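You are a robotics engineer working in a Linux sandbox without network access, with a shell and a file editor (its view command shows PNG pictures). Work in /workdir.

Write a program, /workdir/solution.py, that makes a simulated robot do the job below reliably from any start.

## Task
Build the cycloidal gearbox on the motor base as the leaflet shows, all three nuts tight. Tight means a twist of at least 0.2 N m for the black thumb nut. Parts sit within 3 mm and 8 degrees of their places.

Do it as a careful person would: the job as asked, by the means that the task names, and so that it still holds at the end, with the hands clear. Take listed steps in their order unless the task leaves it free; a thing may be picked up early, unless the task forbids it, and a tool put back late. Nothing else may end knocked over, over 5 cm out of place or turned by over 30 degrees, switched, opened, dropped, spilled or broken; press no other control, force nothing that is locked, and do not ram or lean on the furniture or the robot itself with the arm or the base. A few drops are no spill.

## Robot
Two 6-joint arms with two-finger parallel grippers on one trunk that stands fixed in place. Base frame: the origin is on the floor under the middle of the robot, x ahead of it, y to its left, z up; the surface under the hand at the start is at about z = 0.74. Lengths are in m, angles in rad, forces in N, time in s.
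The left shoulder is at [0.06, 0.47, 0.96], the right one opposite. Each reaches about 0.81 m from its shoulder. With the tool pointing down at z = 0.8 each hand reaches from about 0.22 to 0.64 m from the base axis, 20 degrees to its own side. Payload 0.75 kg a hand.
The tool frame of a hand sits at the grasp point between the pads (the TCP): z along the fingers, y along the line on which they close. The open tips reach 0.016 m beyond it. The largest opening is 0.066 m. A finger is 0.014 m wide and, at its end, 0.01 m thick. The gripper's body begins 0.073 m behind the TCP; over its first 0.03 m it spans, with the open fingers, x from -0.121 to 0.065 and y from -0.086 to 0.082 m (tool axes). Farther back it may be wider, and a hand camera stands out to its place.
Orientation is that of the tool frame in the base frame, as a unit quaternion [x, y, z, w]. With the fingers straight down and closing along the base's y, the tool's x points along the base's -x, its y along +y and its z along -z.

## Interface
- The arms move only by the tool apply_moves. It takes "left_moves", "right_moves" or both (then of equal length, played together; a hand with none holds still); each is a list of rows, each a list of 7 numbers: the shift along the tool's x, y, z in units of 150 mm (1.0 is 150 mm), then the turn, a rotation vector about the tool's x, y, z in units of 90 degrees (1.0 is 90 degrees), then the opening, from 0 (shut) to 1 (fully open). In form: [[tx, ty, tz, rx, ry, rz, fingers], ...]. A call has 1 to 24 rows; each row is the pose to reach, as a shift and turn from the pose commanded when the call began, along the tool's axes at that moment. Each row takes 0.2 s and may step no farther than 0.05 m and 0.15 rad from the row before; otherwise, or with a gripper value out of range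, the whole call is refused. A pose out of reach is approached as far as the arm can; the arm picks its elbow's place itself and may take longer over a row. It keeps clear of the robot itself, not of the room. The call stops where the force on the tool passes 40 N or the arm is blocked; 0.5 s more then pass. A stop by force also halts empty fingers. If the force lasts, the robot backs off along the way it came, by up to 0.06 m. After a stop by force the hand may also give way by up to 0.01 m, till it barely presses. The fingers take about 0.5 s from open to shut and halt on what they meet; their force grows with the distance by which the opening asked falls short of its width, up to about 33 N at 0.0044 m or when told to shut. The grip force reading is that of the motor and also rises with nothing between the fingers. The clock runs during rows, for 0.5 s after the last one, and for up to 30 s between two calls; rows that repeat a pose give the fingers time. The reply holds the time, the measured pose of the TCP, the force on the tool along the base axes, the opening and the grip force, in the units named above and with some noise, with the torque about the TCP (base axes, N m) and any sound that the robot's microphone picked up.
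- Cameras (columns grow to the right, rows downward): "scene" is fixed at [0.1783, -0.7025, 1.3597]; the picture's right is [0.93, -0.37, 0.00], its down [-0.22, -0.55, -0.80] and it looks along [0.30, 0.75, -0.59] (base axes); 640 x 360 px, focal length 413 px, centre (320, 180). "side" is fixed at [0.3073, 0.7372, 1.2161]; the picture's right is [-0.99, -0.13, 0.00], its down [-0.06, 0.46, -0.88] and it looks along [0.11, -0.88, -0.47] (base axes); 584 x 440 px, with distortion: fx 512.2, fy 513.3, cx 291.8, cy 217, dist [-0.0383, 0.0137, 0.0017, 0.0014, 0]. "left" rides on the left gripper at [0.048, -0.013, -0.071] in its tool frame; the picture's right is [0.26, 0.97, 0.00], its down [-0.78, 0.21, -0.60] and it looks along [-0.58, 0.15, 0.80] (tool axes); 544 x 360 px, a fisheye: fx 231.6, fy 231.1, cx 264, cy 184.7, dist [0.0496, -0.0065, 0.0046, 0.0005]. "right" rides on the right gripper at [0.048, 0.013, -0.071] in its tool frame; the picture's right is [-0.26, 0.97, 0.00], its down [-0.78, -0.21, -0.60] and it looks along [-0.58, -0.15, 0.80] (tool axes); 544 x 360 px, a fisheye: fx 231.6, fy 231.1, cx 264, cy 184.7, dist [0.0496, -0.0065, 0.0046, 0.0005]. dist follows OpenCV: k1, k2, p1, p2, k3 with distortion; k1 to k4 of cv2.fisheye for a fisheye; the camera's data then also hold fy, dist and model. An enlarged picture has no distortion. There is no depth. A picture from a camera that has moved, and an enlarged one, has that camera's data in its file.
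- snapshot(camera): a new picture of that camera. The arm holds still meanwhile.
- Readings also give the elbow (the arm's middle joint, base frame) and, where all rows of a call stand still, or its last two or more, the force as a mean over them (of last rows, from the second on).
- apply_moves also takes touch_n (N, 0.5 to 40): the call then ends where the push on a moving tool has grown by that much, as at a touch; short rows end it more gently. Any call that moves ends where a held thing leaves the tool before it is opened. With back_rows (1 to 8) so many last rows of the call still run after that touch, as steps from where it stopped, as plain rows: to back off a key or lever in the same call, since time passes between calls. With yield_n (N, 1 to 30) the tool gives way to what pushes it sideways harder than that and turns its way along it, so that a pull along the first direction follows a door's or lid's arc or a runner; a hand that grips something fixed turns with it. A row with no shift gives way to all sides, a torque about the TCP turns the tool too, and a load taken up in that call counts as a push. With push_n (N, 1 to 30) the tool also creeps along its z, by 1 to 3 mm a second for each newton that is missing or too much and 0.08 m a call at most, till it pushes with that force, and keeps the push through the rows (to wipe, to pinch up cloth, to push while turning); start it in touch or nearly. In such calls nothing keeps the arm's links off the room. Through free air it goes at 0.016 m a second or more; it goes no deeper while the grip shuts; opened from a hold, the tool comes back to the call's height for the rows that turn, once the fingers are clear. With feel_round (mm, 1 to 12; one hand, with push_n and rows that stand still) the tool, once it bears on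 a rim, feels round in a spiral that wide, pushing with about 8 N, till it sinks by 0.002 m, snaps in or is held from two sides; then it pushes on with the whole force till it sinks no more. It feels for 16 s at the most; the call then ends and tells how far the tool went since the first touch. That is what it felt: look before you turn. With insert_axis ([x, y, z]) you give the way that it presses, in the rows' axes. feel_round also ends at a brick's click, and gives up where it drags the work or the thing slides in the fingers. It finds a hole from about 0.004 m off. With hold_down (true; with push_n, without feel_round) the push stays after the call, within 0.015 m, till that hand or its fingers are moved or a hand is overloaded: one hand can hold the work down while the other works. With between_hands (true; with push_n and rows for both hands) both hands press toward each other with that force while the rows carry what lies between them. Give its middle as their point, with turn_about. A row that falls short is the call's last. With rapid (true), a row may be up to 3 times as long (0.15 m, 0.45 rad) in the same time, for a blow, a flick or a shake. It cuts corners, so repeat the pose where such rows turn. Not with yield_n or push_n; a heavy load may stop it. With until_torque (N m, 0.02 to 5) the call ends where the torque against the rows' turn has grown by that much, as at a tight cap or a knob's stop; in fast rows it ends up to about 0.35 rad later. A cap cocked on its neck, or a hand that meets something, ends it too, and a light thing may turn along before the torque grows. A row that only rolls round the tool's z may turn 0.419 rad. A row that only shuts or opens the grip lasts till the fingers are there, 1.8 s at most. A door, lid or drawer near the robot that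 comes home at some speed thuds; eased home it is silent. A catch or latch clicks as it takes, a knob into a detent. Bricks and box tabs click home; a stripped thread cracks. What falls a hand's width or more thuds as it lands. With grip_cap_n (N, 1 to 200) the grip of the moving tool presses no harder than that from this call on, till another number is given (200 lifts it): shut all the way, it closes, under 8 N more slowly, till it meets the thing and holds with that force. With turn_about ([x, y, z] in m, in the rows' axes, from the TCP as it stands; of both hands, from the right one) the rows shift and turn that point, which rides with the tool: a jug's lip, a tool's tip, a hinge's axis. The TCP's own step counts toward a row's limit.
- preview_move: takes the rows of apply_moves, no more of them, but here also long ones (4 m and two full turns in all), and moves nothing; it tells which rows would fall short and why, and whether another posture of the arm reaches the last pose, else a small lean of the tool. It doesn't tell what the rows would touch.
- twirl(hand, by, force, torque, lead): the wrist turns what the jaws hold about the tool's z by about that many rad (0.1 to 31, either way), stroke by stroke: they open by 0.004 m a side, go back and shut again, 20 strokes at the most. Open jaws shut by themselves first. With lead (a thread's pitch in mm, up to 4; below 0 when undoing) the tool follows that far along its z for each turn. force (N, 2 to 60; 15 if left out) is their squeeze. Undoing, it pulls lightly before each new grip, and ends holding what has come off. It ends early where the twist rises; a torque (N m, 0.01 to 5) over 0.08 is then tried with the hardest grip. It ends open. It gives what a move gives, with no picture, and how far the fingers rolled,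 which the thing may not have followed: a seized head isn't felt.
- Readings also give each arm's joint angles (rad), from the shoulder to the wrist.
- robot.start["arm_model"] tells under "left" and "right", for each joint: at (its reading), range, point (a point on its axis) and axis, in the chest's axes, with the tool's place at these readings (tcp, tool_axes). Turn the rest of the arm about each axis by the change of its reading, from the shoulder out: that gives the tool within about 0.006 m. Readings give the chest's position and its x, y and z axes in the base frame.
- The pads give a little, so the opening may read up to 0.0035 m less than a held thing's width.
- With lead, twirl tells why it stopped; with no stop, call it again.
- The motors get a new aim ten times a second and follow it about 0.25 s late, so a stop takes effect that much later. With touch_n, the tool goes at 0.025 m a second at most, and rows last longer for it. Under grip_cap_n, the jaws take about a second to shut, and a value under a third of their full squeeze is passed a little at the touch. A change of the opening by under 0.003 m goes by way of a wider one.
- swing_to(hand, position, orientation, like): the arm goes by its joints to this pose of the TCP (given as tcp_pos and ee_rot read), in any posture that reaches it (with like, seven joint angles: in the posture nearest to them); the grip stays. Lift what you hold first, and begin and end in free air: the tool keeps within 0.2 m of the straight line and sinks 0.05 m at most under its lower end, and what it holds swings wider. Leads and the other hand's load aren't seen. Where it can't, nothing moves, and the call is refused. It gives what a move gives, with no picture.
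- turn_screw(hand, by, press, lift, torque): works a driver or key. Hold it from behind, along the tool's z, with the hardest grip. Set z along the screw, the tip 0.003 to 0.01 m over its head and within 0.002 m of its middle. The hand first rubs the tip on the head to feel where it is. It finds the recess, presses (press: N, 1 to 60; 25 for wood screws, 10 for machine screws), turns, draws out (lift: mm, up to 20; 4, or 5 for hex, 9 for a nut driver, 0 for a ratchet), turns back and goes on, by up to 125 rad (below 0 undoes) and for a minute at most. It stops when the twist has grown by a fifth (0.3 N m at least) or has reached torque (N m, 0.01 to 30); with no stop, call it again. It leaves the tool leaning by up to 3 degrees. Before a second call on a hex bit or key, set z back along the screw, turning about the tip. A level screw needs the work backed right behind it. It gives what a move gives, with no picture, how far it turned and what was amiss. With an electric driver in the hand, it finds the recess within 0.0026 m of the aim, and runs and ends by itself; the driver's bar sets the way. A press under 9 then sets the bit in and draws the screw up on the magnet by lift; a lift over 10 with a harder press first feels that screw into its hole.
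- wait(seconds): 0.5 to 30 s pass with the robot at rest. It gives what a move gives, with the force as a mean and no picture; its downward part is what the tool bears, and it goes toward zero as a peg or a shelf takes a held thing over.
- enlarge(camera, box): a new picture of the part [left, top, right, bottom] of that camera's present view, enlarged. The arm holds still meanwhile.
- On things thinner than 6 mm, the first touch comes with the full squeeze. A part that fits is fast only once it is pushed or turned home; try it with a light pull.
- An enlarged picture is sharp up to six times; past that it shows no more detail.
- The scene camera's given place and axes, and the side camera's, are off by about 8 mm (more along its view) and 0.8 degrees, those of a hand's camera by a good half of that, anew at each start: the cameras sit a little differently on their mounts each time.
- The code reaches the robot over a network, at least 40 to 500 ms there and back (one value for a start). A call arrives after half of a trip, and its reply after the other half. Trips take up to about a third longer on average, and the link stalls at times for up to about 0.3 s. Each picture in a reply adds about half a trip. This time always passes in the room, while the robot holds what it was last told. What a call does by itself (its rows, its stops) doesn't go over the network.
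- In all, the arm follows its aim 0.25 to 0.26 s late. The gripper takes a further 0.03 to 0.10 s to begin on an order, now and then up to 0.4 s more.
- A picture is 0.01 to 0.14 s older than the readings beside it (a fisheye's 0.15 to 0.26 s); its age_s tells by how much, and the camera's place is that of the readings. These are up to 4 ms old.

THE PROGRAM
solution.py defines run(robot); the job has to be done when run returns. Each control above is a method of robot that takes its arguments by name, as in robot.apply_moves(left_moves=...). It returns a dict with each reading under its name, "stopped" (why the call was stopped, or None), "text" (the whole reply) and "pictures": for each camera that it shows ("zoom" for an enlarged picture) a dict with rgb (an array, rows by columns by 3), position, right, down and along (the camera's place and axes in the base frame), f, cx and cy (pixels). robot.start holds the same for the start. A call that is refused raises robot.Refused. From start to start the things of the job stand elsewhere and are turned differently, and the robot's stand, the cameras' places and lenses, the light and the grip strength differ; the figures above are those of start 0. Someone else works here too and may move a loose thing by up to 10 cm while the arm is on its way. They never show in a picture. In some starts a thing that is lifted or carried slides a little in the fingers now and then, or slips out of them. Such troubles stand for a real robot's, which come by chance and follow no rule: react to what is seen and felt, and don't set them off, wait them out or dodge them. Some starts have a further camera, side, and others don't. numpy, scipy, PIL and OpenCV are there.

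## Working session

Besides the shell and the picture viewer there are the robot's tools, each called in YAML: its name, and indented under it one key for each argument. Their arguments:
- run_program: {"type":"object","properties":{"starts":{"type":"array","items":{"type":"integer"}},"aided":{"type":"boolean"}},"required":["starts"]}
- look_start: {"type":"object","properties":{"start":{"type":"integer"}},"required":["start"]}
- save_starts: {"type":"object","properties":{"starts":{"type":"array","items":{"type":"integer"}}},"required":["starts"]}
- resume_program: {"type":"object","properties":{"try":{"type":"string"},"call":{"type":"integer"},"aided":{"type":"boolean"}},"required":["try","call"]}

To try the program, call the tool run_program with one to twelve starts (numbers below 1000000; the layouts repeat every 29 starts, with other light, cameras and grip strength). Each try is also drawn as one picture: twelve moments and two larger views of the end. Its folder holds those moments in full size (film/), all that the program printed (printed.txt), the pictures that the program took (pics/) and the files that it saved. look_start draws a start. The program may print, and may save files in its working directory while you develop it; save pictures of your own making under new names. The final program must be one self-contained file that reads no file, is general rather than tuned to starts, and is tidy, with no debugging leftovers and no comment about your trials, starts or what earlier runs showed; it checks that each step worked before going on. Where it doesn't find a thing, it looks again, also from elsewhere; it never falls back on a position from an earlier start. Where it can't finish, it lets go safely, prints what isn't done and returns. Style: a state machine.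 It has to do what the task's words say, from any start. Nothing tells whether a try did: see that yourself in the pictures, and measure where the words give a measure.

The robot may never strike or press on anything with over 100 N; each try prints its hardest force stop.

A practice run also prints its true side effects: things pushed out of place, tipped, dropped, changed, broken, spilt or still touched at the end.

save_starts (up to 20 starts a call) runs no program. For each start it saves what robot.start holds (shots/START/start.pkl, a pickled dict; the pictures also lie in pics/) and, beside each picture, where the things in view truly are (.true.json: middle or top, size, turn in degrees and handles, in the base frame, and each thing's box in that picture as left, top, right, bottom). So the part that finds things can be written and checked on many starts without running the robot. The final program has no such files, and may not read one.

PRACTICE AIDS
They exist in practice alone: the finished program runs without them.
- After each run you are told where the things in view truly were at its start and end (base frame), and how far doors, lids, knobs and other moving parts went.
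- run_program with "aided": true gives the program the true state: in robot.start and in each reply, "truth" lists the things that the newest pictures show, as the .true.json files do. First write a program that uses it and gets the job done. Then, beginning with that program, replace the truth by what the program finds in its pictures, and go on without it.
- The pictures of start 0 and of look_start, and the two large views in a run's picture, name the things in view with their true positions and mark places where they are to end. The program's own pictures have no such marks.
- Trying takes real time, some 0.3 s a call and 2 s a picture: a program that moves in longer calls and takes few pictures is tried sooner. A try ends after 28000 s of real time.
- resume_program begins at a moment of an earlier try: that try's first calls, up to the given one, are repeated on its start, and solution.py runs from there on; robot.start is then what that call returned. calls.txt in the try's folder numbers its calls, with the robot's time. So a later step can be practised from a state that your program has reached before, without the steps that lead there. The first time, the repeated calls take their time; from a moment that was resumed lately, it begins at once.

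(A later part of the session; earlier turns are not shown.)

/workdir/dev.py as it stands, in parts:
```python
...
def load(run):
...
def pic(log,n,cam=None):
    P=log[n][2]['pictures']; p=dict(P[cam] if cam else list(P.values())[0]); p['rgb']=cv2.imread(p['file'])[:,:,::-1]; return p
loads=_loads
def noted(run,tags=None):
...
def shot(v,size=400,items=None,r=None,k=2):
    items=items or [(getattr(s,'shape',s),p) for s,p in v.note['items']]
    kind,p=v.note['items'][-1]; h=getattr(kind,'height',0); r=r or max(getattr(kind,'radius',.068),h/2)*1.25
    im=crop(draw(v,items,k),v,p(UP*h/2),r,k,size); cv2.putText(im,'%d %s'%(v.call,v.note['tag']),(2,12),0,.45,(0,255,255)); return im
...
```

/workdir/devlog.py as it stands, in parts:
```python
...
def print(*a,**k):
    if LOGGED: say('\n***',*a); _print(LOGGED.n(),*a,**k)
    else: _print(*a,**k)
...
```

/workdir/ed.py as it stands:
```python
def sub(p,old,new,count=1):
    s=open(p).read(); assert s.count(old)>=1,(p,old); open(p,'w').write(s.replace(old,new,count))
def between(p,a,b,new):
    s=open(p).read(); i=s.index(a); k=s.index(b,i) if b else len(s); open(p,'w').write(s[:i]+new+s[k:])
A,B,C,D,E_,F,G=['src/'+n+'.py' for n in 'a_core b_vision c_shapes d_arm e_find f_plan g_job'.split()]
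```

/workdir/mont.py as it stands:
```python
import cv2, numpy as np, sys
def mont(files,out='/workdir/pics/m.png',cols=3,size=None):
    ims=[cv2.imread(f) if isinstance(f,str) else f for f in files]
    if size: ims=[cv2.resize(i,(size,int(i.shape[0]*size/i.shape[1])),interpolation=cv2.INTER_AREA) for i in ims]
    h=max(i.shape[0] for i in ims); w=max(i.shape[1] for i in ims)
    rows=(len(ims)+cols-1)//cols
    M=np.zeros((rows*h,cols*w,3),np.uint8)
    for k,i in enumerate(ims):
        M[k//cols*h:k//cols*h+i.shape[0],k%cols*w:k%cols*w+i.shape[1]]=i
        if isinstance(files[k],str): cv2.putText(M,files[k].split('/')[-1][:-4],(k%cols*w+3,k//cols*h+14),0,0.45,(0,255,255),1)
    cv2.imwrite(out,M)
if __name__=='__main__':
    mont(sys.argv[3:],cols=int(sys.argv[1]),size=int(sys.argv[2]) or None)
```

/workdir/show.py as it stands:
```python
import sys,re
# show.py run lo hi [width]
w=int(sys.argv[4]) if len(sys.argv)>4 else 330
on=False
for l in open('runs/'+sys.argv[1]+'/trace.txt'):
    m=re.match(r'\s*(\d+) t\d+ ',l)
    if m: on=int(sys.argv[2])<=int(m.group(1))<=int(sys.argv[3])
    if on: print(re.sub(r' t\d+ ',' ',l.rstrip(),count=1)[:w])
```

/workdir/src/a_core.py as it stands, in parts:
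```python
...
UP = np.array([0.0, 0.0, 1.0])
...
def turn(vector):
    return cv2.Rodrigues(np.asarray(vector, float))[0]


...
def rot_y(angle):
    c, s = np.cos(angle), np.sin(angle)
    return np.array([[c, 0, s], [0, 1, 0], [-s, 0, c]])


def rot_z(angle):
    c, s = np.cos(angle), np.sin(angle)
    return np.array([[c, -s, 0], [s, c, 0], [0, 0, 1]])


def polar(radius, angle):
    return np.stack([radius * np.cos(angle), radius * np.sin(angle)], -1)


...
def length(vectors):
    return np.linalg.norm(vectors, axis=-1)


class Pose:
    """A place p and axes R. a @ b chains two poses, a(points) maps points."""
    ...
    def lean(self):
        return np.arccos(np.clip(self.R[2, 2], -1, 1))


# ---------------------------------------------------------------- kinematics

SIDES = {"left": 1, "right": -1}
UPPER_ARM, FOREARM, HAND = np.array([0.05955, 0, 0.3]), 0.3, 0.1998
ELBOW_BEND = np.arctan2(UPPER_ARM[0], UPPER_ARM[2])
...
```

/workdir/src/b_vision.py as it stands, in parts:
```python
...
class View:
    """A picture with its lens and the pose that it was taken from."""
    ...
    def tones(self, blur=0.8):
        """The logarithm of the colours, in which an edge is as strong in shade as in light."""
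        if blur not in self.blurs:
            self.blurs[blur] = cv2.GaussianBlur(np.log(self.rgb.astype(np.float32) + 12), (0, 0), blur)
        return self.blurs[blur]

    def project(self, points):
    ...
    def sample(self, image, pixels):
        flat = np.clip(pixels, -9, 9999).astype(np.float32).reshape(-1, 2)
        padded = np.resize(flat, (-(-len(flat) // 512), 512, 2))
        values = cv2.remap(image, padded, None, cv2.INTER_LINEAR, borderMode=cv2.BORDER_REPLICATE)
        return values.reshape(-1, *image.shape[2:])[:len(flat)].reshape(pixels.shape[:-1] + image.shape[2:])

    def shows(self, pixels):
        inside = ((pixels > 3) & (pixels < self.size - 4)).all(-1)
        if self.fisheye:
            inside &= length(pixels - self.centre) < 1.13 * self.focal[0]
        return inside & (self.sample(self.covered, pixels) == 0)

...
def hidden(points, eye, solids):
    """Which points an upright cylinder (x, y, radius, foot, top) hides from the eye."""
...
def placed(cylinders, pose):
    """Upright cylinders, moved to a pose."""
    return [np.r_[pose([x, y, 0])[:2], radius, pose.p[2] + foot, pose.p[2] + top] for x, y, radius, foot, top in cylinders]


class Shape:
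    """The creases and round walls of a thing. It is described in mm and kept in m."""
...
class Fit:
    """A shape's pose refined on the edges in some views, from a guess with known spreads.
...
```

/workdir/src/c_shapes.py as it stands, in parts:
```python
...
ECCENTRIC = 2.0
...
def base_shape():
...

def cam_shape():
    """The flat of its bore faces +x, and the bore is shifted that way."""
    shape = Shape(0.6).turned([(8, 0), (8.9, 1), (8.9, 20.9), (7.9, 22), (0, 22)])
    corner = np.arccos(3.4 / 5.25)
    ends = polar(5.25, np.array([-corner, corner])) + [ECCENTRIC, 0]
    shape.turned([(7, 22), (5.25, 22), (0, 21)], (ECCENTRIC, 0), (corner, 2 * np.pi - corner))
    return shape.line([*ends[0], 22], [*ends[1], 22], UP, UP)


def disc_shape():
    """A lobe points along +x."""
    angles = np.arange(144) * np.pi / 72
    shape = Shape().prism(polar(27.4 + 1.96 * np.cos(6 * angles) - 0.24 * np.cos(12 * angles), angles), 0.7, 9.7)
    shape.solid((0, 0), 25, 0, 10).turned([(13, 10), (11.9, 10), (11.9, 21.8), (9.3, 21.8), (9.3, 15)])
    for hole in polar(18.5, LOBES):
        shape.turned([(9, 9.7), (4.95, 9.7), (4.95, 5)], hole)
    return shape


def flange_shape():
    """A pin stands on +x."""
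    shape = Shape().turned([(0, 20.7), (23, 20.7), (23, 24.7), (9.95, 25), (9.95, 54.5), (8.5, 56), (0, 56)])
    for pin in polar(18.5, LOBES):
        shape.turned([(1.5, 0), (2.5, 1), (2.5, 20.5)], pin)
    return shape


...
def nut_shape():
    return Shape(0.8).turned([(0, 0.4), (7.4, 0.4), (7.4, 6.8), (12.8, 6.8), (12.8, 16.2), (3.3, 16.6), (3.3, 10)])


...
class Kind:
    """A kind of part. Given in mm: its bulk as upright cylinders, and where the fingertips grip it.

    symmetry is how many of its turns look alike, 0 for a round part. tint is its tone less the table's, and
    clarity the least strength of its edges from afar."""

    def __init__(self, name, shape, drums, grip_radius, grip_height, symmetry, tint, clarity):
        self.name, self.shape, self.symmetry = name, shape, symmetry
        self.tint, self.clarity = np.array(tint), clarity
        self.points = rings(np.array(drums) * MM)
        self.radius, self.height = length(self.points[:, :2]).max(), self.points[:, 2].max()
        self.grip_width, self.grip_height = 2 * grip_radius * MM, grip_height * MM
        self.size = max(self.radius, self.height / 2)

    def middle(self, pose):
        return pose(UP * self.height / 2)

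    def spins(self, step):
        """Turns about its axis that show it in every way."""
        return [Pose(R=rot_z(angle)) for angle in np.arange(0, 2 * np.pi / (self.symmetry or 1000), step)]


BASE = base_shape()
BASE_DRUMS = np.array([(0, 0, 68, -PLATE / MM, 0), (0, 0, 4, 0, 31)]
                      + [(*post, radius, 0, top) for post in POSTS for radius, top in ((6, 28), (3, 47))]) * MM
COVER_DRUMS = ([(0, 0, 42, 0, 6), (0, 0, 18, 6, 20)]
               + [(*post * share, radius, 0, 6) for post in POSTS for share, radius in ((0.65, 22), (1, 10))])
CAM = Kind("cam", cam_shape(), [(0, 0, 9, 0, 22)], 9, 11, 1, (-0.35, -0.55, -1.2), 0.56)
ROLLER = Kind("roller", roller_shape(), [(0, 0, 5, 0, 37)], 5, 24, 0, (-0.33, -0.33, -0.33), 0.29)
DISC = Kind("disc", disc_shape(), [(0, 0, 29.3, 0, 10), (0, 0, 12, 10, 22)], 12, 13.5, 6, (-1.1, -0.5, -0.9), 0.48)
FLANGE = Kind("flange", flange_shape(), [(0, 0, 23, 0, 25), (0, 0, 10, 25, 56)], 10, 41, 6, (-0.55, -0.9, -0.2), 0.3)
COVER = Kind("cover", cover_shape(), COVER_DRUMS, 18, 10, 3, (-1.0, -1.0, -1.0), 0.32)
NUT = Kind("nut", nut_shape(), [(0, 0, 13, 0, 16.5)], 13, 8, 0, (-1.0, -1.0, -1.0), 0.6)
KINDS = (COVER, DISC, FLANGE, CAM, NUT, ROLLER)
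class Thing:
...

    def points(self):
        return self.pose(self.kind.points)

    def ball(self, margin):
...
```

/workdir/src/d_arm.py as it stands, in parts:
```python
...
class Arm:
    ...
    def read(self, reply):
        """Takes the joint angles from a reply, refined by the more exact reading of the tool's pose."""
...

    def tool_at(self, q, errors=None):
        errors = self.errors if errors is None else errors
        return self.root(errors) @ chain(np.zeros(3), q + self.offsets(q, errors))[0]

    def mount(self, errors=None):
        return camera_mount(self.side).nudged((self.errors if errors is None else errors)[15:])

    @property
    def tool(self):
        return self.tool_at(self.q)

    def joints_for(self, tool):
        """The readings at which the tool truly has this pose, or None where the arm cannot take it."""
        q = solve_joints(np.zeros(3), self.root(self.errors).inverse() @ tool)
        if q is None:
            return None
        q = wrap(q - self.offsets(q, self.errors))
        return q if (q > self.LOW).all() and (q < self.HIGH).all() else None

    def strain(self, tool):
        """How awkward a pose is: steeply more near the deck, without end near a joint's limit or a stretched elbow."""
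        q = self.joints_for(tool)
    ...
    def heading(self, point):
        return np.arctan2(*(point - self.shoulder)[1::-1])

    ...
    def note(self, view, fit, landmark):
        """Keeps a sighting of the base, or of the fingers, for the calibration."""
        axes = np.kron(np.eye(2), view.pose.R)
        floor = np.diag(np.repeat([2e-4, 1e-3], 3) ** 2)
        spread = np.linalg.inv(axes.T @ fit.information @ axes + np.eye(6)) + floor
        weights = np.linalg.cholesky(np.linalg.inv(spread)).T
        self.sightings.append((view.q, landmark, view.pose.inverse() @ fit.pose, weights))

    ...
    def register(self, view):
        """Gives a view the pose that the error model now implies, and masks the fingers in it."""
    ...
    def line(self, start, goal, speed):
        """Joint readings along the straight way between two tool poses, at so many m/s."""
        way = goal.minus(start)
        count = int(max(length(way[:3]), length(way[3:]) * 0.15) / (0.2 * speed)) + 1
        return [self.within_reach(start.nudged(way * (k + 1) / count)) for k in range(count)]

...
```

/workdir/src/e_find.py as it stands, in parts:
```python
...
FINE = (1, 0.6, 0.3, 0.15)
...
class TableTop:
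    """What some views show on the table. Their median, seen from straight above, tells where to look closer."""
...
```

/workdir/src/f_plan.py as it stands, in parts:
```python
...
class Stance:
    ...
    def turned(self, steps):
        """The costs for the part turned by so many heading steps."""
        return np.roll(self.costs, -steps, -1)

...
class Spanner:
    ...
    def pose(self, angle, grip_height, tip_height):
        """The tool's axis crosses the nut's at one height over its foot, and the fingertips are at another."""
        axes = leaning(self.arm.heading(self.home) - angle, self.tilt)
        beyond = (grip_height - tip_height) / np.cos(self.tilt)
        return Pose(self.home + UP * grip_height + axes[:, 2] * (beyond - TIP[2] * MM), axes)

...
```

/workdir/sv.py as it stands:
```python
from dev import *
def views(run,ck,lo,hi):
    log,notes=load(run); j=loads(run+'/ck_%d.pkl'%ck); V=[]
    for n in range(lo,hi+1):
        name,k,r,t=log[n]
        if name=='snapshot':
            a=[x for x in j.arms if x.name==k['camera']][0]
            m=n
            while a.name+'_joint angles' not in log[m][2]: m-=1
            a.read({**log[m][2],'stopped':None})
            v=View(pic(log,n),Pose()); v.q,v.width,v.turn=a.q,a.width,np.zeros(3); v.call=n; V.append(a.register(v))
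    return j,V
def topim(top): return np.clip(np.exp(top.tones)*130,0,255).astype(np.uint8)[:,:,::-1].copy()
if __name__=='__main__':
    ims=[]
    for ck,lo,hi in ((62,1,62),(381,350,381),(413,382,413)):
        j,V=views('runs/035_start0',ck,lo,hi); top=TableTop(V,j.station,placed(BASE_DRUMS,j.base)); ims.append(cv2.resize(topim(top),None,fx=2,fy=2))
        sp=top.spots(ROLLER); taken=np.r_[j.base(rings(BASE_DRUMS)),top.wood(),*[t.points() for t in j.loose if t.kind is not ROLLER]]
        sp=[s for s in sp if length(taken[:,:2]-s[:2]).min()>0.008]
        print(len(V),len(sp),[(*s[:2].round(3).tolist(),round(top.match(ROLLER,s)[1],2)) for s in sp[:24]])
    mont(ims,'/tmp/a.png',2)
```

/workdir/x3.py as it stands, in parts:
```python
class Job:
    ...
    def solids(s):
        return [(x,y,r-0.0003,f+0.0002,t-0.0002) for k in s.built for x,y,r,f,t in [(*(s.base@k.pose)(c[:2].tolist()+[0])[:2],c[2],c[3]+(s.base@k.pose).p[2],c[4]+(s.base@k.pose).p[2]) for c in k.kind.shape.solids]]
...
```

run_program:
  starts: [0,1,2,3]
  aided: true

```text
start 0: the program ran to its end; ended at 502 s after 214 calls; force stops 0; side effects: none; picture: runs/043_start0/film.png
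truly, at the start (base frame, m): brass cam middle [0.54, 0.023, 0.751], turned -177.0 degrees; steel roller middle [0.558, 0.071, 0.758], turned 154.0 degrees; steel roller middle [0.594, -0.047, 0.758], turned -143.0 degrees; steel roller middle [0.372, 0.137, 0.758], turned 85.0 degrees; steel roller middle [0.263, 0.263, 0.758], turned 33.0 degrees; steel roller middle [0.471, 0.227, 0.758], turned -117.0 degrees; steel roller middle [0.456, 0.162, 0.758], turned 78.0 degrees; steel roller middle [0.307, -0.178, 0.758], turned 161.0 degrees; green lobed disc middle [0.571, 0.144, 0.751], turned 97.0 degrees; purple output flange middle [0.585, 0.218, 0.768], turned 169.0 degrees; clear cover middle [0.553, -0.266, 0.75], turned -169.0 degrees; black thumb nut middle [0.274, -0.278, 0.748], turned -58.0 degrees; black thumb nut middle [0.232, -0.179, 0.748], turned 15.0 degrees; black thumb nut middle [0.407, -0.147, 0.748], turned 166.0 degrees; roller holder middle [0.29, 0.17, 0.749], turned -90.0 degrees; motor base middle [0.405, -0.02, 0.795], turned -90.0 degrees
truly, at the end (base frame, m): brass cam middle [0.54, 0.023, 0.751], turned -177.0 degrees; steel roller middle [0.558, 0.071, 0.758], turned 154.0 degrees; steel roller middle [0.594, -0.047, 0.758], turned -143.0 degrees; steel roller middle [0.381, 0.11, 0.745], turned 28.0 degrees; steel roller middle [0.241, 0.263, 0.745], turned 143.0 degrees; steel roller middle [0.471, 0.227, 0.758], turned -117.0 degrees; steel roller middle [0.456, 0.162, 0.758], turned 78.0 degrees; steel roller middle [0.334, -0.145, 0.745], turned 135.0 degrees; green lobed disc middle [0.564, 0.136, 0.751], turned 98.0 degrees; purple output flange middle [0.579, 0.207, 0.768], turned 169.0 degrees; clear cover middle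 [0.553, -0.266, 0.75], turned -169.0 degrees; black thumb nut middle [0.424, -0.048, 0.812], turned -57.0 degrees; black thumb nut middle [0.24, -0.172, 0.751], turned 9.0 degrees; black thumb nut middle [0.401, -0.125, 0.753], turned -169.0 degrees; bend scale middle [0.514, -0.44, 0.845], turned -90.0 degrees; blue lock pin middle [0.281, 0.458, 0.755], turned -90.0 degrees
72 skip cam the fingers of the left hand do not get round the part
86 DROP roller 0 [0.2586 0.264  0.8508]
101 DROP nut 1 [ 0.3965 -0.1033  0.9508]
114 DROP roller 1 [0.3801 0.0928 0.9748]
129 DROP nut 1 [ 0.2592 -0.1469  0.9449]
145 DROP flange 1 [0.5496 0.1852 0.967 ]
158 DROP roller 1 [ 0.3248 -0.1351  0.9513]
170 DROP nut 2 [ 0.4165 -0.053   0.9382]
184 DROP disc 1 [0.531  0.1134 0.973 ]
184 SURVEY
214 calls 214 real 716 s

start 1: the program ran to its end; ended at 480 s after 189 calls; force stops 0; side effects: none; picture: runs/043_start1/film.png
truly, at the start (base frame, m): brass cam middle [0.395, 0.187, 0.751], turned -9.0 degrees; steel roller middle [0.421, 0.047, 0.758], turned -21.0 degrees; steel roller middle [0.349, -0.094, 0.758], turned 104.0 degrees; steel roller middle [0.511, -0.057, 0.758], turned -37.0 degrees; steel roller middle [0.272, -0.18, 0.758], turned 145.0 degrees; steel roller middle [0.5, 0.144, 0.758], turned -124.0 degrees; steel roller middle [0.335, -0.139, 0.758], turned 30.0 degrees; steel roller middle [0.366, 0.145, 0.758], turned 5.0 degrees; green lobed disc middle [0.498, 0.023, 0.751], turned -16.0 degrees; purple output flange middle [0.627, -0.075, 0.768], turned -115.0 degrees; clear cover middle [0.596, -0.332, 0.75], turned 164.0 degrees; black thumb nut middle [0.565, -0.21, 0.748], turned 62.0 degrees; black thumb nut middle [0.461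, -0.323, 0.748], turned -64.0 degrees; black thumb nut middle [0.343, -0.329, 0.748], turned 63.0 degrees; roller holder middle [0.34, 0.02, 0.749], turned -90.0 degrees; orange fingertip middle [0.435, 0.22, 0.753], turned -90.0 degrees
truly, at the end (base frame, m): brass cam middle [0.391, 0.199, 0.751], turned -3.0 degrees; steel roller middle [0.421, 0.047, 0.758], turned -21.0 degrees; steel roller middle [0.354, -0.099, 0.758], turned 104.0 degrees; steel roller middle [0.511, -0.057, 0.758], turned -37.0 degrees; steel roller middle [0.292, -0.185, 0.745], turned 81.0 degrees; steel roller middle [0.5, 0.144, 0.758], turned -124.0 degrees; steel roller middle [0.324, -0.149, 0.745], turned 116.0 degrees; steel roller middle [0.366, 0.145, 0.758], turned 5.0 degrees; green lobed disc middle [0.475, -0.004, 0.751], turned -15.0 degrees; purple output flange middle [0.571, -0.091, 0.768], turned -114.0 degrees; clear cover middle [0.596, -0.332, 0.75], turned 164.0 degrees; black thumb nut middle [0.54, -0.214, 0.748], turned 63.0 degrees; black thumb nut middle [0.46, -0.323, 0.748], turned -63.0 degrees; black thumb nut middle [0.342, -0.329, 0.748], turned 63.0 degrees; orange fingertip middle [0.435, 0.22, 0.753], turned -90.0 degrees; gripper finger middle [0.545, 0.219, 0.781], turned -90.0 degrees
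72 DROP cam 0 [0.3807 0.1808 0.8311]
84 DROP roller 0 [ 0.271  -0.1791  0.8522]
94 DROP nut 0 [ 0.4597 -0.323   0.8321]
106 DROP roller 1 [ 0.3854 -0.1205  0.9761]
116 DROP nut 0 [ 0.3413 -0.3291  0.8353]
119 skip flange the flange is not where it was seen
134 DROP roller 1 [ 0.3796 -0.1509  0.954 ]
146 DROP nut 1 [ 0.5149 -0.1964  0.9672]
158 DROP disc 1 [ 0.4781 -0.0313  0.9609]
158 SURVEY
189 calls 189 real 651 s

start 2: the program ran to its end; ended at 476 s after 200 calls; force stops 0; side effects: none; picture: runs/043_start2/film.png
truly, at the start (base frame, m): brass cam middle [0.29, -0.073, 0.751], turned 2.0 degrees; steel roller middle [0.563, 0.045, 0.758], turned -54.0 degrees; steel roller middle [0.445, 0.192, 0.758], turned 160.0 degrees; steel roller middle [0.354, -0.099, 0.758], turned -62.0 degrees; steel roller middle [0.442, -0.214, 0.758], turned -56.0 degrees; steel roller middle [0.518, 0.142, 0.758], turned -152.0 degrees; steel roller middle [0.404, 0.184, 0.758], turned -136.0 degrees; steel roller middle [0.455, 0.123, 0.758], turned 133.0 degrees; green lobed disc middle [0.442, 0.277, 0.751], turned -116.0 degrees; purple output flange middle [0.638, 0.107, 0.768], turned -82.0 degrees; clear cover middle [0.574, -0.16, 0.75], turned 18.0 degrees; black thumb nut middle [0.396, -0.162, 0.748], turned 53.0 degrees; black thumb nut middle [0.624, -0.054, 0.748], turned 171.0 degrees; black thumb nut middle [0.293, 0.032, 0.748], turned -11.0 degrees; roller holder middle [0.34, 0.22, 0.749], turned -90.0 degrees; motor base middle [0.455, 0.03, 0.795], turned -90.0 degrees
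truly, at the end (base frame, m): brass cam middle [0.442, 0.035, 0.815], turned 2.0 degrees; steel roller middle [0.563, 0.045, 0.758], turned -54.0 degrees; steel roller middle [0.445, 0.192, 0.758], turned 160.0 degrees; steel roller middle [0.375, -0.101, 0.745], turned -100.0 degrees; steel roller middle [0.442, -0.214, 0.758], turned -56.0 degrees; steel roller middle [0.529, 0.13, 0.745], turned -143.0 degrees; steel roller middle [0.453, 0.092, 0.755], turned -147.0 degrees; steel roller middle [0.455, 0.123, 0.758], turned 133.0 degrees; green lobed disc middle [0.44, 0.26, 0.751], turned -116.0 degrees; purple output flange middle [0.622, 0.104, 0.768], turned -82.0 degrees; clear cover middle [0.574, -0.16, 0.75], turned 18.0 degrees; black thumb nut middle [0.394, -0.154, 0.748], turned 53.0 degrees; black thumb nut middle [0.627, -0.039, 0.753], turned 175.0 degrees; black thumb nut middle [0.3, 0.018, 0.748], turned -10.0 degrees; bend scale middle [0.564, -0.39, 0.845], turned -90.0 degrees; dial plate middle [0.435, -0.38, 0.745], turned -90.0 degrees
75 DROP cam 2 [0.4401 0.0352 0.9345]
85 DROP roller 0 [ 0.3513 -0.0944  0.8462]
97 DROP nut 0 [ 0.6184 -0.0625  0.8342]
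111 DROP roller 1 [0.416  0.138  0.9832]
124 DROP nut 1 [ 0.4162 -0.1248  0.9801]
138 DROP flange 1 [0.5797 0.0945 0.9822]
147 DROP roller 0 [0.5158 0.145  0.8434]
157 DROP nut 0 [0.288  0.0363 0.8315]
169 DROP disc 1 [0.4405 0.2299 0.9826]
169 SURVEY
200 calls 200 real 673 s

start 3: the program ran to its end; ended at 516 s after 206 calls; force stops 0; side effects: none; picture: runs/043_start3/film.png
truly, at the start (base frame, m): brass cam middle [0.403, -0.237, 0.751], turned 160.0 degrees; steel roller middle [0.364, 0.032, 0.758], turned 139.0 degrees; steel roller middle [0.424, 0.168, 0.758], turned 12.0 degrees; steel roller middle [0.452, 0.088, 0.758], turned 79.0 degrees; steel roller middle [0.444, -0.163, 0.758], turned -82.0 degrees; steel roller middle [0.404, -0.123, 0.758], turned 2.0 degrees; steel roller middle [0.317, -0.119, 0.758], turned -3.0 degrees; steel roller middle [0.287, 0.174, 0.758], turned 101.0 degrees; green lobed disc middle [0.477, 0.286, 0.751], turned -12.0 degrees; purple output flange middle [0.576, 0.062, 0.768], turned -41.0 degrees; clear cover middle [0.682, -0.217, 0.75], turned -162.0 degrees; black thumb nut middle [0.57, -0.127, 0.748], turned -32.0 degrees; black thumb nut middle [0.349, -0.051, 0.748], turned 74.0 degrees; black thumb nut middle [0.523, -0.18, 0.748], turned -4.0 degrees; roller holder middle [0.34, 0.17, 0.749], turned -90.0 degrees; motor base middle [0.455, -0.02, 0.795], turned -90.0 degrees
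truly, at the end (base frame, m): brass cam middle [0.412, -0.216, 0.751], turned 164.0 degrees; steel roller middle [0.364, 0.032, 0.758], turned 139.0 degrees; steel roller middle [0.424, 0.168, 0.758], turned 12.0 degrees; steel roller middle [0.452, 0.088, 0.758], turned 79.0 degrees; steel roller middle [0.455, 0.003, 0.809], turned -69.0 degrees; steel roller middle [0.434, -0.104, 0.745], turned -12.0 degrees; steel roller middle [0.356, -0.029, 0.745], turned 122.0 degrees; steel roller middle [0.287, 0.174, 0.758], turned 101.0 degrees; green lobed disc middle [0.463, 0.266, 0.751], turned 12.0 degrees; purple output flange middle [0.569, 0.064, 0.768], turned -41.0 degrees; clear cover middle [0.682, -0.217, 0.75], turned -162.0 degrees; black thumb nut middle [0.569, -0.127, 0.748], turned -32.0 degrees; black thumb nut middle [0.452, 0.106, 0.753], turned -98.0 degrees; black thumb nut middle [0.494, -0.139, 0.748], turned 76.0 degrees; bend scale middle [0.564, -0.44, 0.845], turned -90.0 degrees; dial plate middle [0.435, -0.43, 0.745], turned -90.0 degrees
75 DROP cam 1 [ 0.4102 -0.1919  0.9779]
84 DROP roller 0 [ 0.3959 -0.1255  0.8474]
96 DROP nut 2 [ 0.5079 -0.0212  0.959 ]
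108 DROP roller 2 [0.4589 0.0023 0.9432]
118 DROP nut 0 [ 0.5612 -0.1304  0.8362]
136 DROP flange 1 [0.5276 0.0445 0.9929]
150 DROP roller 2 [ 0.4259 -0.0517  0.9333]
162 DROP nut 1 [ 0.4976 -0.1388  0.9452]
175 DROP disc 1 [0.4589 0.2438 0.9589]
175 SURVEY
206 calls 206 real 723 s
```

```bash
cd /workdir; cat > w0.py <<'E'
from sv import *
def after(n):
    run='runs/043_start%d'%n; log,_=loads(run+'/log.pkl'); hi=len(log)-1
    lo=int([l for l in open(run+'/printed.txt') if 'SURVEY' in l][0].split()[0])+1
    log,notes=load(run); j=loads(run+'/ck_after.pkl'); V=[]; T={}
    for m in range(lo,hi+1):
        name,k,r,t=log[m]
        tt=r.get('truth') or []
        for x in (tt.get('things',[]) if isinstance(tt,dict) else tt): T[(x['name'],*np.round(x['centre'][:2],2))]=x
        if name=='snapshot':
            a=[x for x in j.arms if x.name==k['camera']][0]; q=m
            while a.name+'_joint angles' not in log[q][2]: q-=1
            a.read({**log[q][2],'stopped':None})
            v=View(pic(log,m),Pose()); v.q,v.width,v.turn=a.q,a.width,np.zeros(3); v.call=m; V.append(a.register(v))
    return j,V,list(T.values())
if __name__=='__main__':
    ims=[]
    for n in range(4):
        j,V,T=after(n); top=TableTop(V,j.station,placed(BASE_DRUMS,j.base)); ims.append(cv2.resize(topim(top),None,fx=1.7,fy=1.7))
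        if n==0: print([x for x in T if 'roller' in x['name']][:2])
        print(j.base.p,[(t.kind.name[:2],*t.pose.p[:2].round(3).tolist()) for t in j.loose])
    mont(ims,'/tmp/a.png',2)
E
python3 w0.py; python3 show.py 043_start0 62 72 500
```

```text
[{'name': 'steel roller', 'centre': [0.558, 0.071, 0.758], 'size': [0.01, 0.01, 0.037], 'yaw': 154.0, 'tilt': 0, 'foot_top_z': [0.74, 0.777]}, {'name': 'steel roller', 'centre': [0.594, -0.047, 0.758], 'size': [0.01, 0.01, 0.037], 'yaw': -143.0, 'tilt': 0, 'foot_top_z': [0.74, 0.777]}]
[ 0.4021 -0.019   0.804 ] [('co', 0.547, -0.252), ('di', 0.559, 0.139), ('fl', 0.574, 0.21), ('ca', 0.536, 0.026), ('nu', 0.241, -0.169), ('nu', 0.398, -0.123), ('ro', 0.554, 0.074), ('ro', 0.59, -0.045), ('ro', 0.465, 0.228), ('ro', 0.451, 0.164), ('ro', 0.199, 0.012), ('ro', 0.199, -0.06)]
[ 0.453  -0.1684  0.804 ] [('co', 0.598, -0.316), ('di', 0.471, -0.0), ('fl', 0.568, -0.088), ('ca', 0.457, -0.323), ('nu', 0.341, -0.328), ('nu', 0.538, -0.214), ('ro', 0.349, -0.099), ('ro', 0.507, -0.055), ('ro', 0.494, 0.147), ('ro', 0.414, 0.049), ('ro', 0.36, 0.148), ('ro', 0.71, 0.081)]
[0.4548 0.0287 0.804 ] [('co', 0.579, -0.172), ('di', 0.439, 0.26), ('fl', 0.622, 0.102), ('ca', 0.392, -0.154), ('nu', 0.299, 0.018), ('nu', 0.626, -0.04), ('ro', 0.439, -0.214), ('ro', 0.453, 0.124), ('ro', 0.445, 0.192), ('ro', 0.562, 0.045)]
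[ 0.4502 -0.0225  0.804 ] [('co', 0.672, -0.208), ('fl', 0.565, 0.064), ('ca', 0.406, -0.218), ('nu', 0.565, -0.128), ('nu', 0.489, -0.142), ('ro', 0.28, 0.174), ('ro', 0.358, 0.03), ('ro', 0.418, 0.167), ('ro', 0.445, 0.087), ('ro', 0.708, 0.312)]
  62 take_stock [('co', 0.547, -0.252), ('di', 0.566, 0.146), ('fl', 0.581, 0.22), ('ca', 0.536, 0.026), ('nu', 0.405, -0.146), ('nu', 0.23, -0.178), ('nu', 0.272, -0.277), ('ro', 0.258, 0.264), ('ro', 0.368, 0.139), ('ro', 0.304, -0.176), ('ro', 0.554, 0.072), ('ro', 0.45, 0.164), ('ro', 0.59, -0.044), ('ro', 0.465, 0.23)]
62 choose plan left tilt 0.38 cost 0.8
  62 approach cam [0.536 0.026] look 0.88 (1.1,0.7,1.0,55.5) plan left tilt 0.37 cost 0.8
  65 take go (-0.8,2.5,-3.3) look 0.89 (-0.1,0.1,-0.1,12.3) go (-0.2,-0.5,-2.3) go (-0.5,-0.2,-2.7) go (-1.7,1.1,-4.1) go (0.3,0.3,2.5) go (-1.6,1.8,-5.2)
*** skip cam the fingers of the left hand do not get round the part
```

View /tmp/a.png

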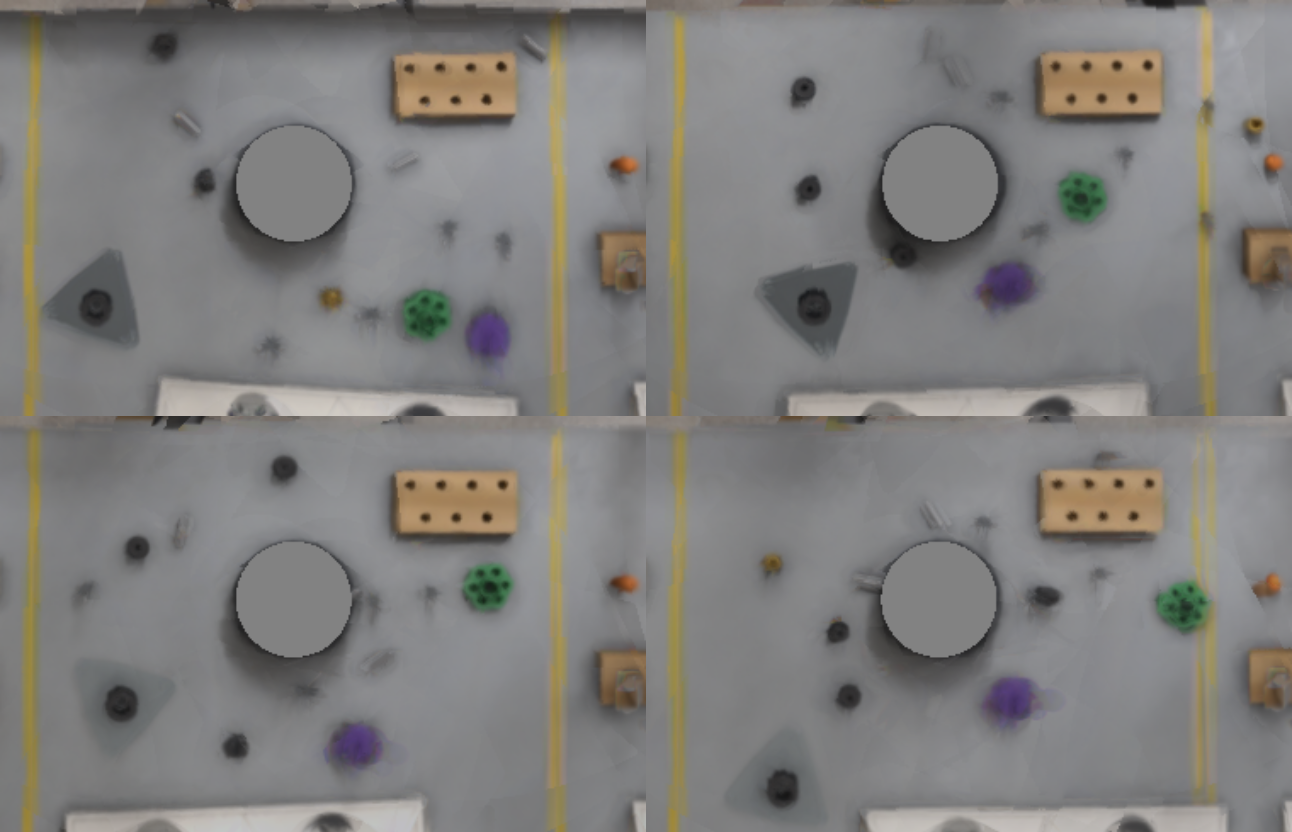

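```bash
cd /workdir; cp -r src old/src_ctx10b; cat > w1.py <<'E'
from dev import *
# bore geometry of the cam's other end
V=[v for v in noted('runs/042_start20',('look',)) if v.call<120]
def cam(r,f):
    shape = Shape(0.6).turned([(8, 0), (8.9, 1), (8.9, 20.9), (7.9, 22), (0, 22)])
    corner = np.arccos(f / r); ends = polar(r, np.array([-corner, corner])) + [ECCENTRIC, 0]
    shape.turned([(7, 22), (r, 22), (0, 21)], (ECCENTRIC, 0), (corner, 2 * np.pi - corner))
    return shape.line([*ends[0], 22], [*ends[1], 22], UP, UP)
for v in V:
    p=v.note['items'][0][1]; print(v.call)
    for r in (4.6,4.9,5.25,5.5,5.75,6.0):
        print(r,['%.2f'%max(Fit(cam(r,f),[v],p@Pose(R=rot_z(a)),[.003,.003,.002,.01,.01,.1],FINE[1:]).score for a in (-.3,0,.3)) for f in (2.8,3.1,3.4,3.7,4.0,4.3)])
mont([shot(v,400,k=3) for v in V],'/tmp/a.png',4)
E
python3 w1.py
```

```text
69
4.6 ['0.88', '0.88', '0.88', '0.86', '0.85', '0.85']
4.9 ['0.86', '0.86', '0.86', '0.85', '0.84', '0.84']
5.25 ['0.87', '0.87', '0.88', '0.86', '0.85', '0.84']
5.5 ['0.86', '0.86', '0.86', '0.83', '0.83', '0.83']
5.75 ['0.81', '0.81', '0.81', '0.80', '0.80', '0.79']
6.0 ['0.79', '0.79', '0.78', '0.79', '0.78', '0.78']
71
4.6 ['0.88', '0.88', '0.88', '0.87', '0.86', '0.86']
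4.9 ['0.87', '0.87', '0.87', '0.86', '0.86', '0.85']
5.25 ['0.88', '0.89', '0.88', '0.87', '0.86', '0.85']
5.5 ['0.87', '0.88', '0.88', '0.86', '0.84', '0.84']
5.75 ['0.84', '0.83', '0.83', '0.82', '0.81', '0.81']
6.0 ['0.81', '0.81', '0.81', '0.81', '0.80', '0.79']
113
4.6 ['0.87', '0.87', '0.87', '0.87', '0.87', '0.86']
4.9 ['0.85', '0.85', '0.85', '0.85', '0.84', '0.84']
5.25 ['0.84', '0.84', '0.84', '0.84', '0.84', '0.83']
5.5 ['0.85', '0.83', '0.84', '0.85', '0.83', '0.83']
5.75 ['0.88', '0.85', '0.86', '0.88', '0.86', '0.85']
6.0 ['0.83', '0.81', '0.81', '0.83', '0.82', '0.81']
115
4.6 ['0.88', '0.88', '0.88', '0.87', '0.87', '0.86']
4.9 ['0.86', '0.86', '0.85', '0.85', '0.84', '0.85']
5.25 ['0.85', '0.84', '0.84', '0.84', '0.84', '0.84']
5.5 ['0.86', '0.85', '0.85', '0.86', '0.85', '0.85']
5.75 ['0.88', '0.86', '0.86', '0.88', '0.86', '0.85']
6.0 ['0.83', '0.83', '0.83', '0.85', '0.82', '0.81']
```

View /tmp/a.png

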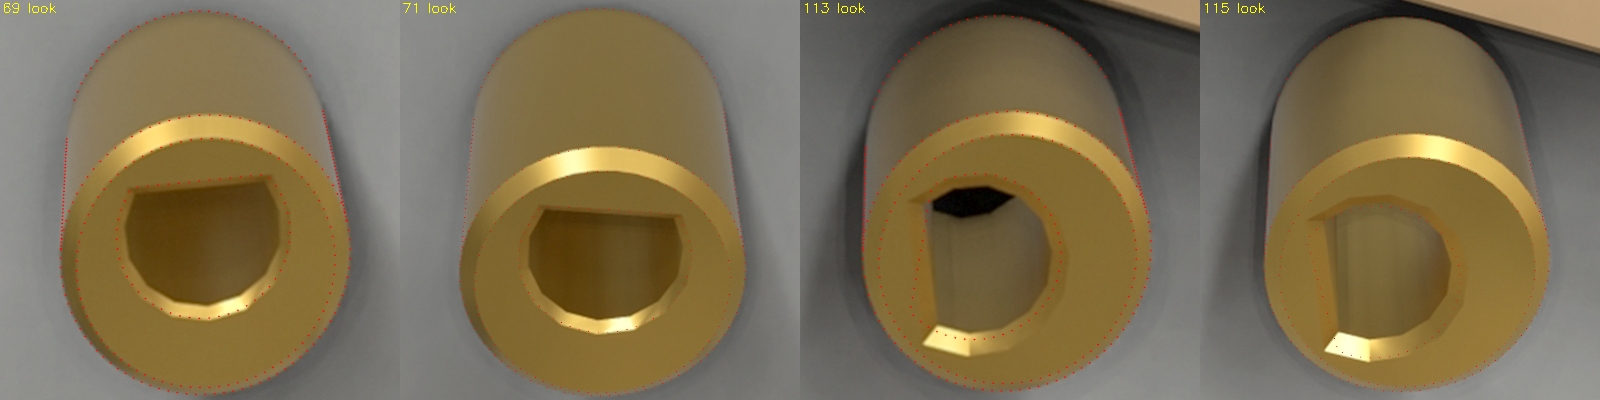

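```bash
cd /workdir; python3 - <<'E'
from ed import *
between(C,'def cam_shape():','def disc_shape','''def cam_shape():
    """The flat of its bore faces +x, and the bore is shifted that way. The bore's mouth is wider at the foot."""
    shape = Shape(0.6).turned([(0, 0), (7.9, 0), (8.9, 1), (8.9, 20.9), (7.9, 22), (0, 22)])
    for mouth, flat, face in (([(7, 22), (5.25, 22), (0, 21)], 3.4, UP), ([(0, 1), (5.75, 0), (7, 0)], 3.75, -UP)):
        radius, z = mouth[1]
        corner = np.arccos(flat / radius)
        ends = polar(radius, np.array([-corner, corner])) + [ECCENTRIC, 0]
        shape.turned(mouth, (ECCENTRIC, 0), (corner, 2 * np.pi - corner)).line([*ends[0], z], [*ends[1], z], face, face)
    return shape


''')
sub(C,"Shape(0.8).turned([(0, 0.4), (7.4, 0.4), (7.4, 6.8), (12.8, 6.8), (12.8, 16.2), (3.3, 16.6), (3.3, 10)])",
"Shape(0.8).turned([(3.3, 5), (3.3, 0.4), (7.4, 0.4), (7.4, 6.8), (12.8, 6.8), (12.8, 16.2), (3.3, 16.6), (3.3, 10)])")
sub(C,'''clarity the least strength of its edges from afar."""

    def __init__(self, name, shape, drums, grip_radius, grip_height, symmetry, tint, clarity):
        self.name, self.shape, self.symmetry = name, shape, symmetry
''','''clarity the least strength of its edges from afar. rests are the leans at which it can lie after a fall."""

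    def __init__(self, name, shape, drums, grip_radius, grip_height, symmetry, tint, clarity, rests=()):
        self.name, self.shape, self.symmetry, self.rests = name, shape, symmetry, rests
''')
sub(C,'''

BASE = base_shape()''','''
    def attitudes(self, step, heading=np.pi):
        """The axes that it can rest in, in groups. A roller's ends are alike: its top is the one toward a heading."""
        yield [np.eye(3)]
        for lean in self.rests:
            if lean == np.pi:
                yield [rot_y(lean)]
                continue
            for middle in (heading,) if self is ROLLER else (heading, heading + np.pi):
                yield [rot_z(middle + angle) @ rot_y(lean) for angle in np.arange(-np.pi / 2, np.pi / 2, step)]

    def footing(self, pose):
        """The point under its middle that is level with its lowest one."""
        return np.r_[self.middle(pose)[:2], min(pose.p[2], pose(self.shape.creases[:, 0])[:, 2].min())]

    def resting(self, footing, axes):
        return Pose(footing - self.footing(Pose(R=axes)), axes)

    def settled(self, pose):
        """The nearest pose in which it can rest."""
        lean = min((0, *self.rests), key=lambda rest: abs(rest - pose.lean))
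        axes = turn(np.r_[polar(lean - pose.lean, pose.bearing + np.pi / 2), 0]) @ pose.R
        return Pose(self.middle(pose) - self.middle(Pose(R=axes)), axes)


BASE = base_shape()''')
sub(C,"(-0.35, -0.55, -1.2), 0.56)","(-0.35, -0.55, -1.2), 0.56, (np.pi / 2, np.pi))")
sub(C,"(-0.33, -0.33, -0.33), 0.29)","(-0.33, -0.33, -0.33), 0.29, (np.pi / 2,))")
sub(C,'''FLANGE = Kind("flange", flange_shape(), [(0, 0, 23, 0, 25), (0, 0, 10, 25, 56)], 10, 41, 6, (-0.55, -0.9, -0.2), 0.3)''',
'''FLANGE = Kind("flange", flange_shape(), [(0, 0, 23, 0, 25), (0, 0, 10, 25, 56)], 10, 41, 6, (-0.55, -0.9, -0.2), 0.3,
              (1.43, 1.98))''')
sub(C,"(-1.0, -1.0, -1.0), 0.6)","(-1.0, -1.0, -1.0), 0.6, (0.87, np.pi / 2, np.pi))")
sub(C,'''    def points(self):
        return self.pose(self.kind.points)
''','''    @property
    def toppled(self):
        return self.pose.lean > 0.4

    def points(self):
        return self.pose(self.kind.points)
''')
sub(A,'''        return np.arccos(np.clip(self.R[2, 2], -1, 1))
''','''        return np.arccos(np.clip(self.R[2, 2], -1, 1))

    @property
    def bearing(self):
        """The heading toward which its z leans."""
        return np.arctan2(self.R[1, 2], self.R[0, 2])
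''')
E
cat > w2.py <<'E'
from w0 import *
ims=[]
for n in range(4):
    j,V,T=after(n); top=TableTop(V,j.station,placed(BASE_DRUMS,j.base)); L=[]
    P=top.places-UP*0.007
    for v in V:
        px=v.project(P); seen=v.shows(px)&(length(P-v.pose.p)<0.55); seen[seen]=~hidden(P[seen],v.pose.p,top.solids[:1])
        t=v.sample(v.tones(),px).astype(np.float32); d=length(t-cv2.GaussianBlur(t,(0,0),2.5)).astype(np.float32)
        L.append(np.ma.array(cv2.GaussianBlur(d,(0,0),1.5),mask=cv2.erode(np.uint8(seen),np.ones((9,9)),borderValue=1)==0))
    e=np.ma.median(np.ma.array(L),0).filled(0).astype(np.float32); e=np.log(e+0.01)
    ims.append(cv2.cvtColor(cv2.resize(np.clip((e+4.6)*80,0,255).astype(np.uint8),None,fx=1.7,fy=1.7),cv2.COLOR_GRAY2BGR))
mont(ims,'/tmp/a.png',2)
E
python3 w2.py
```

```text
(no output)
```

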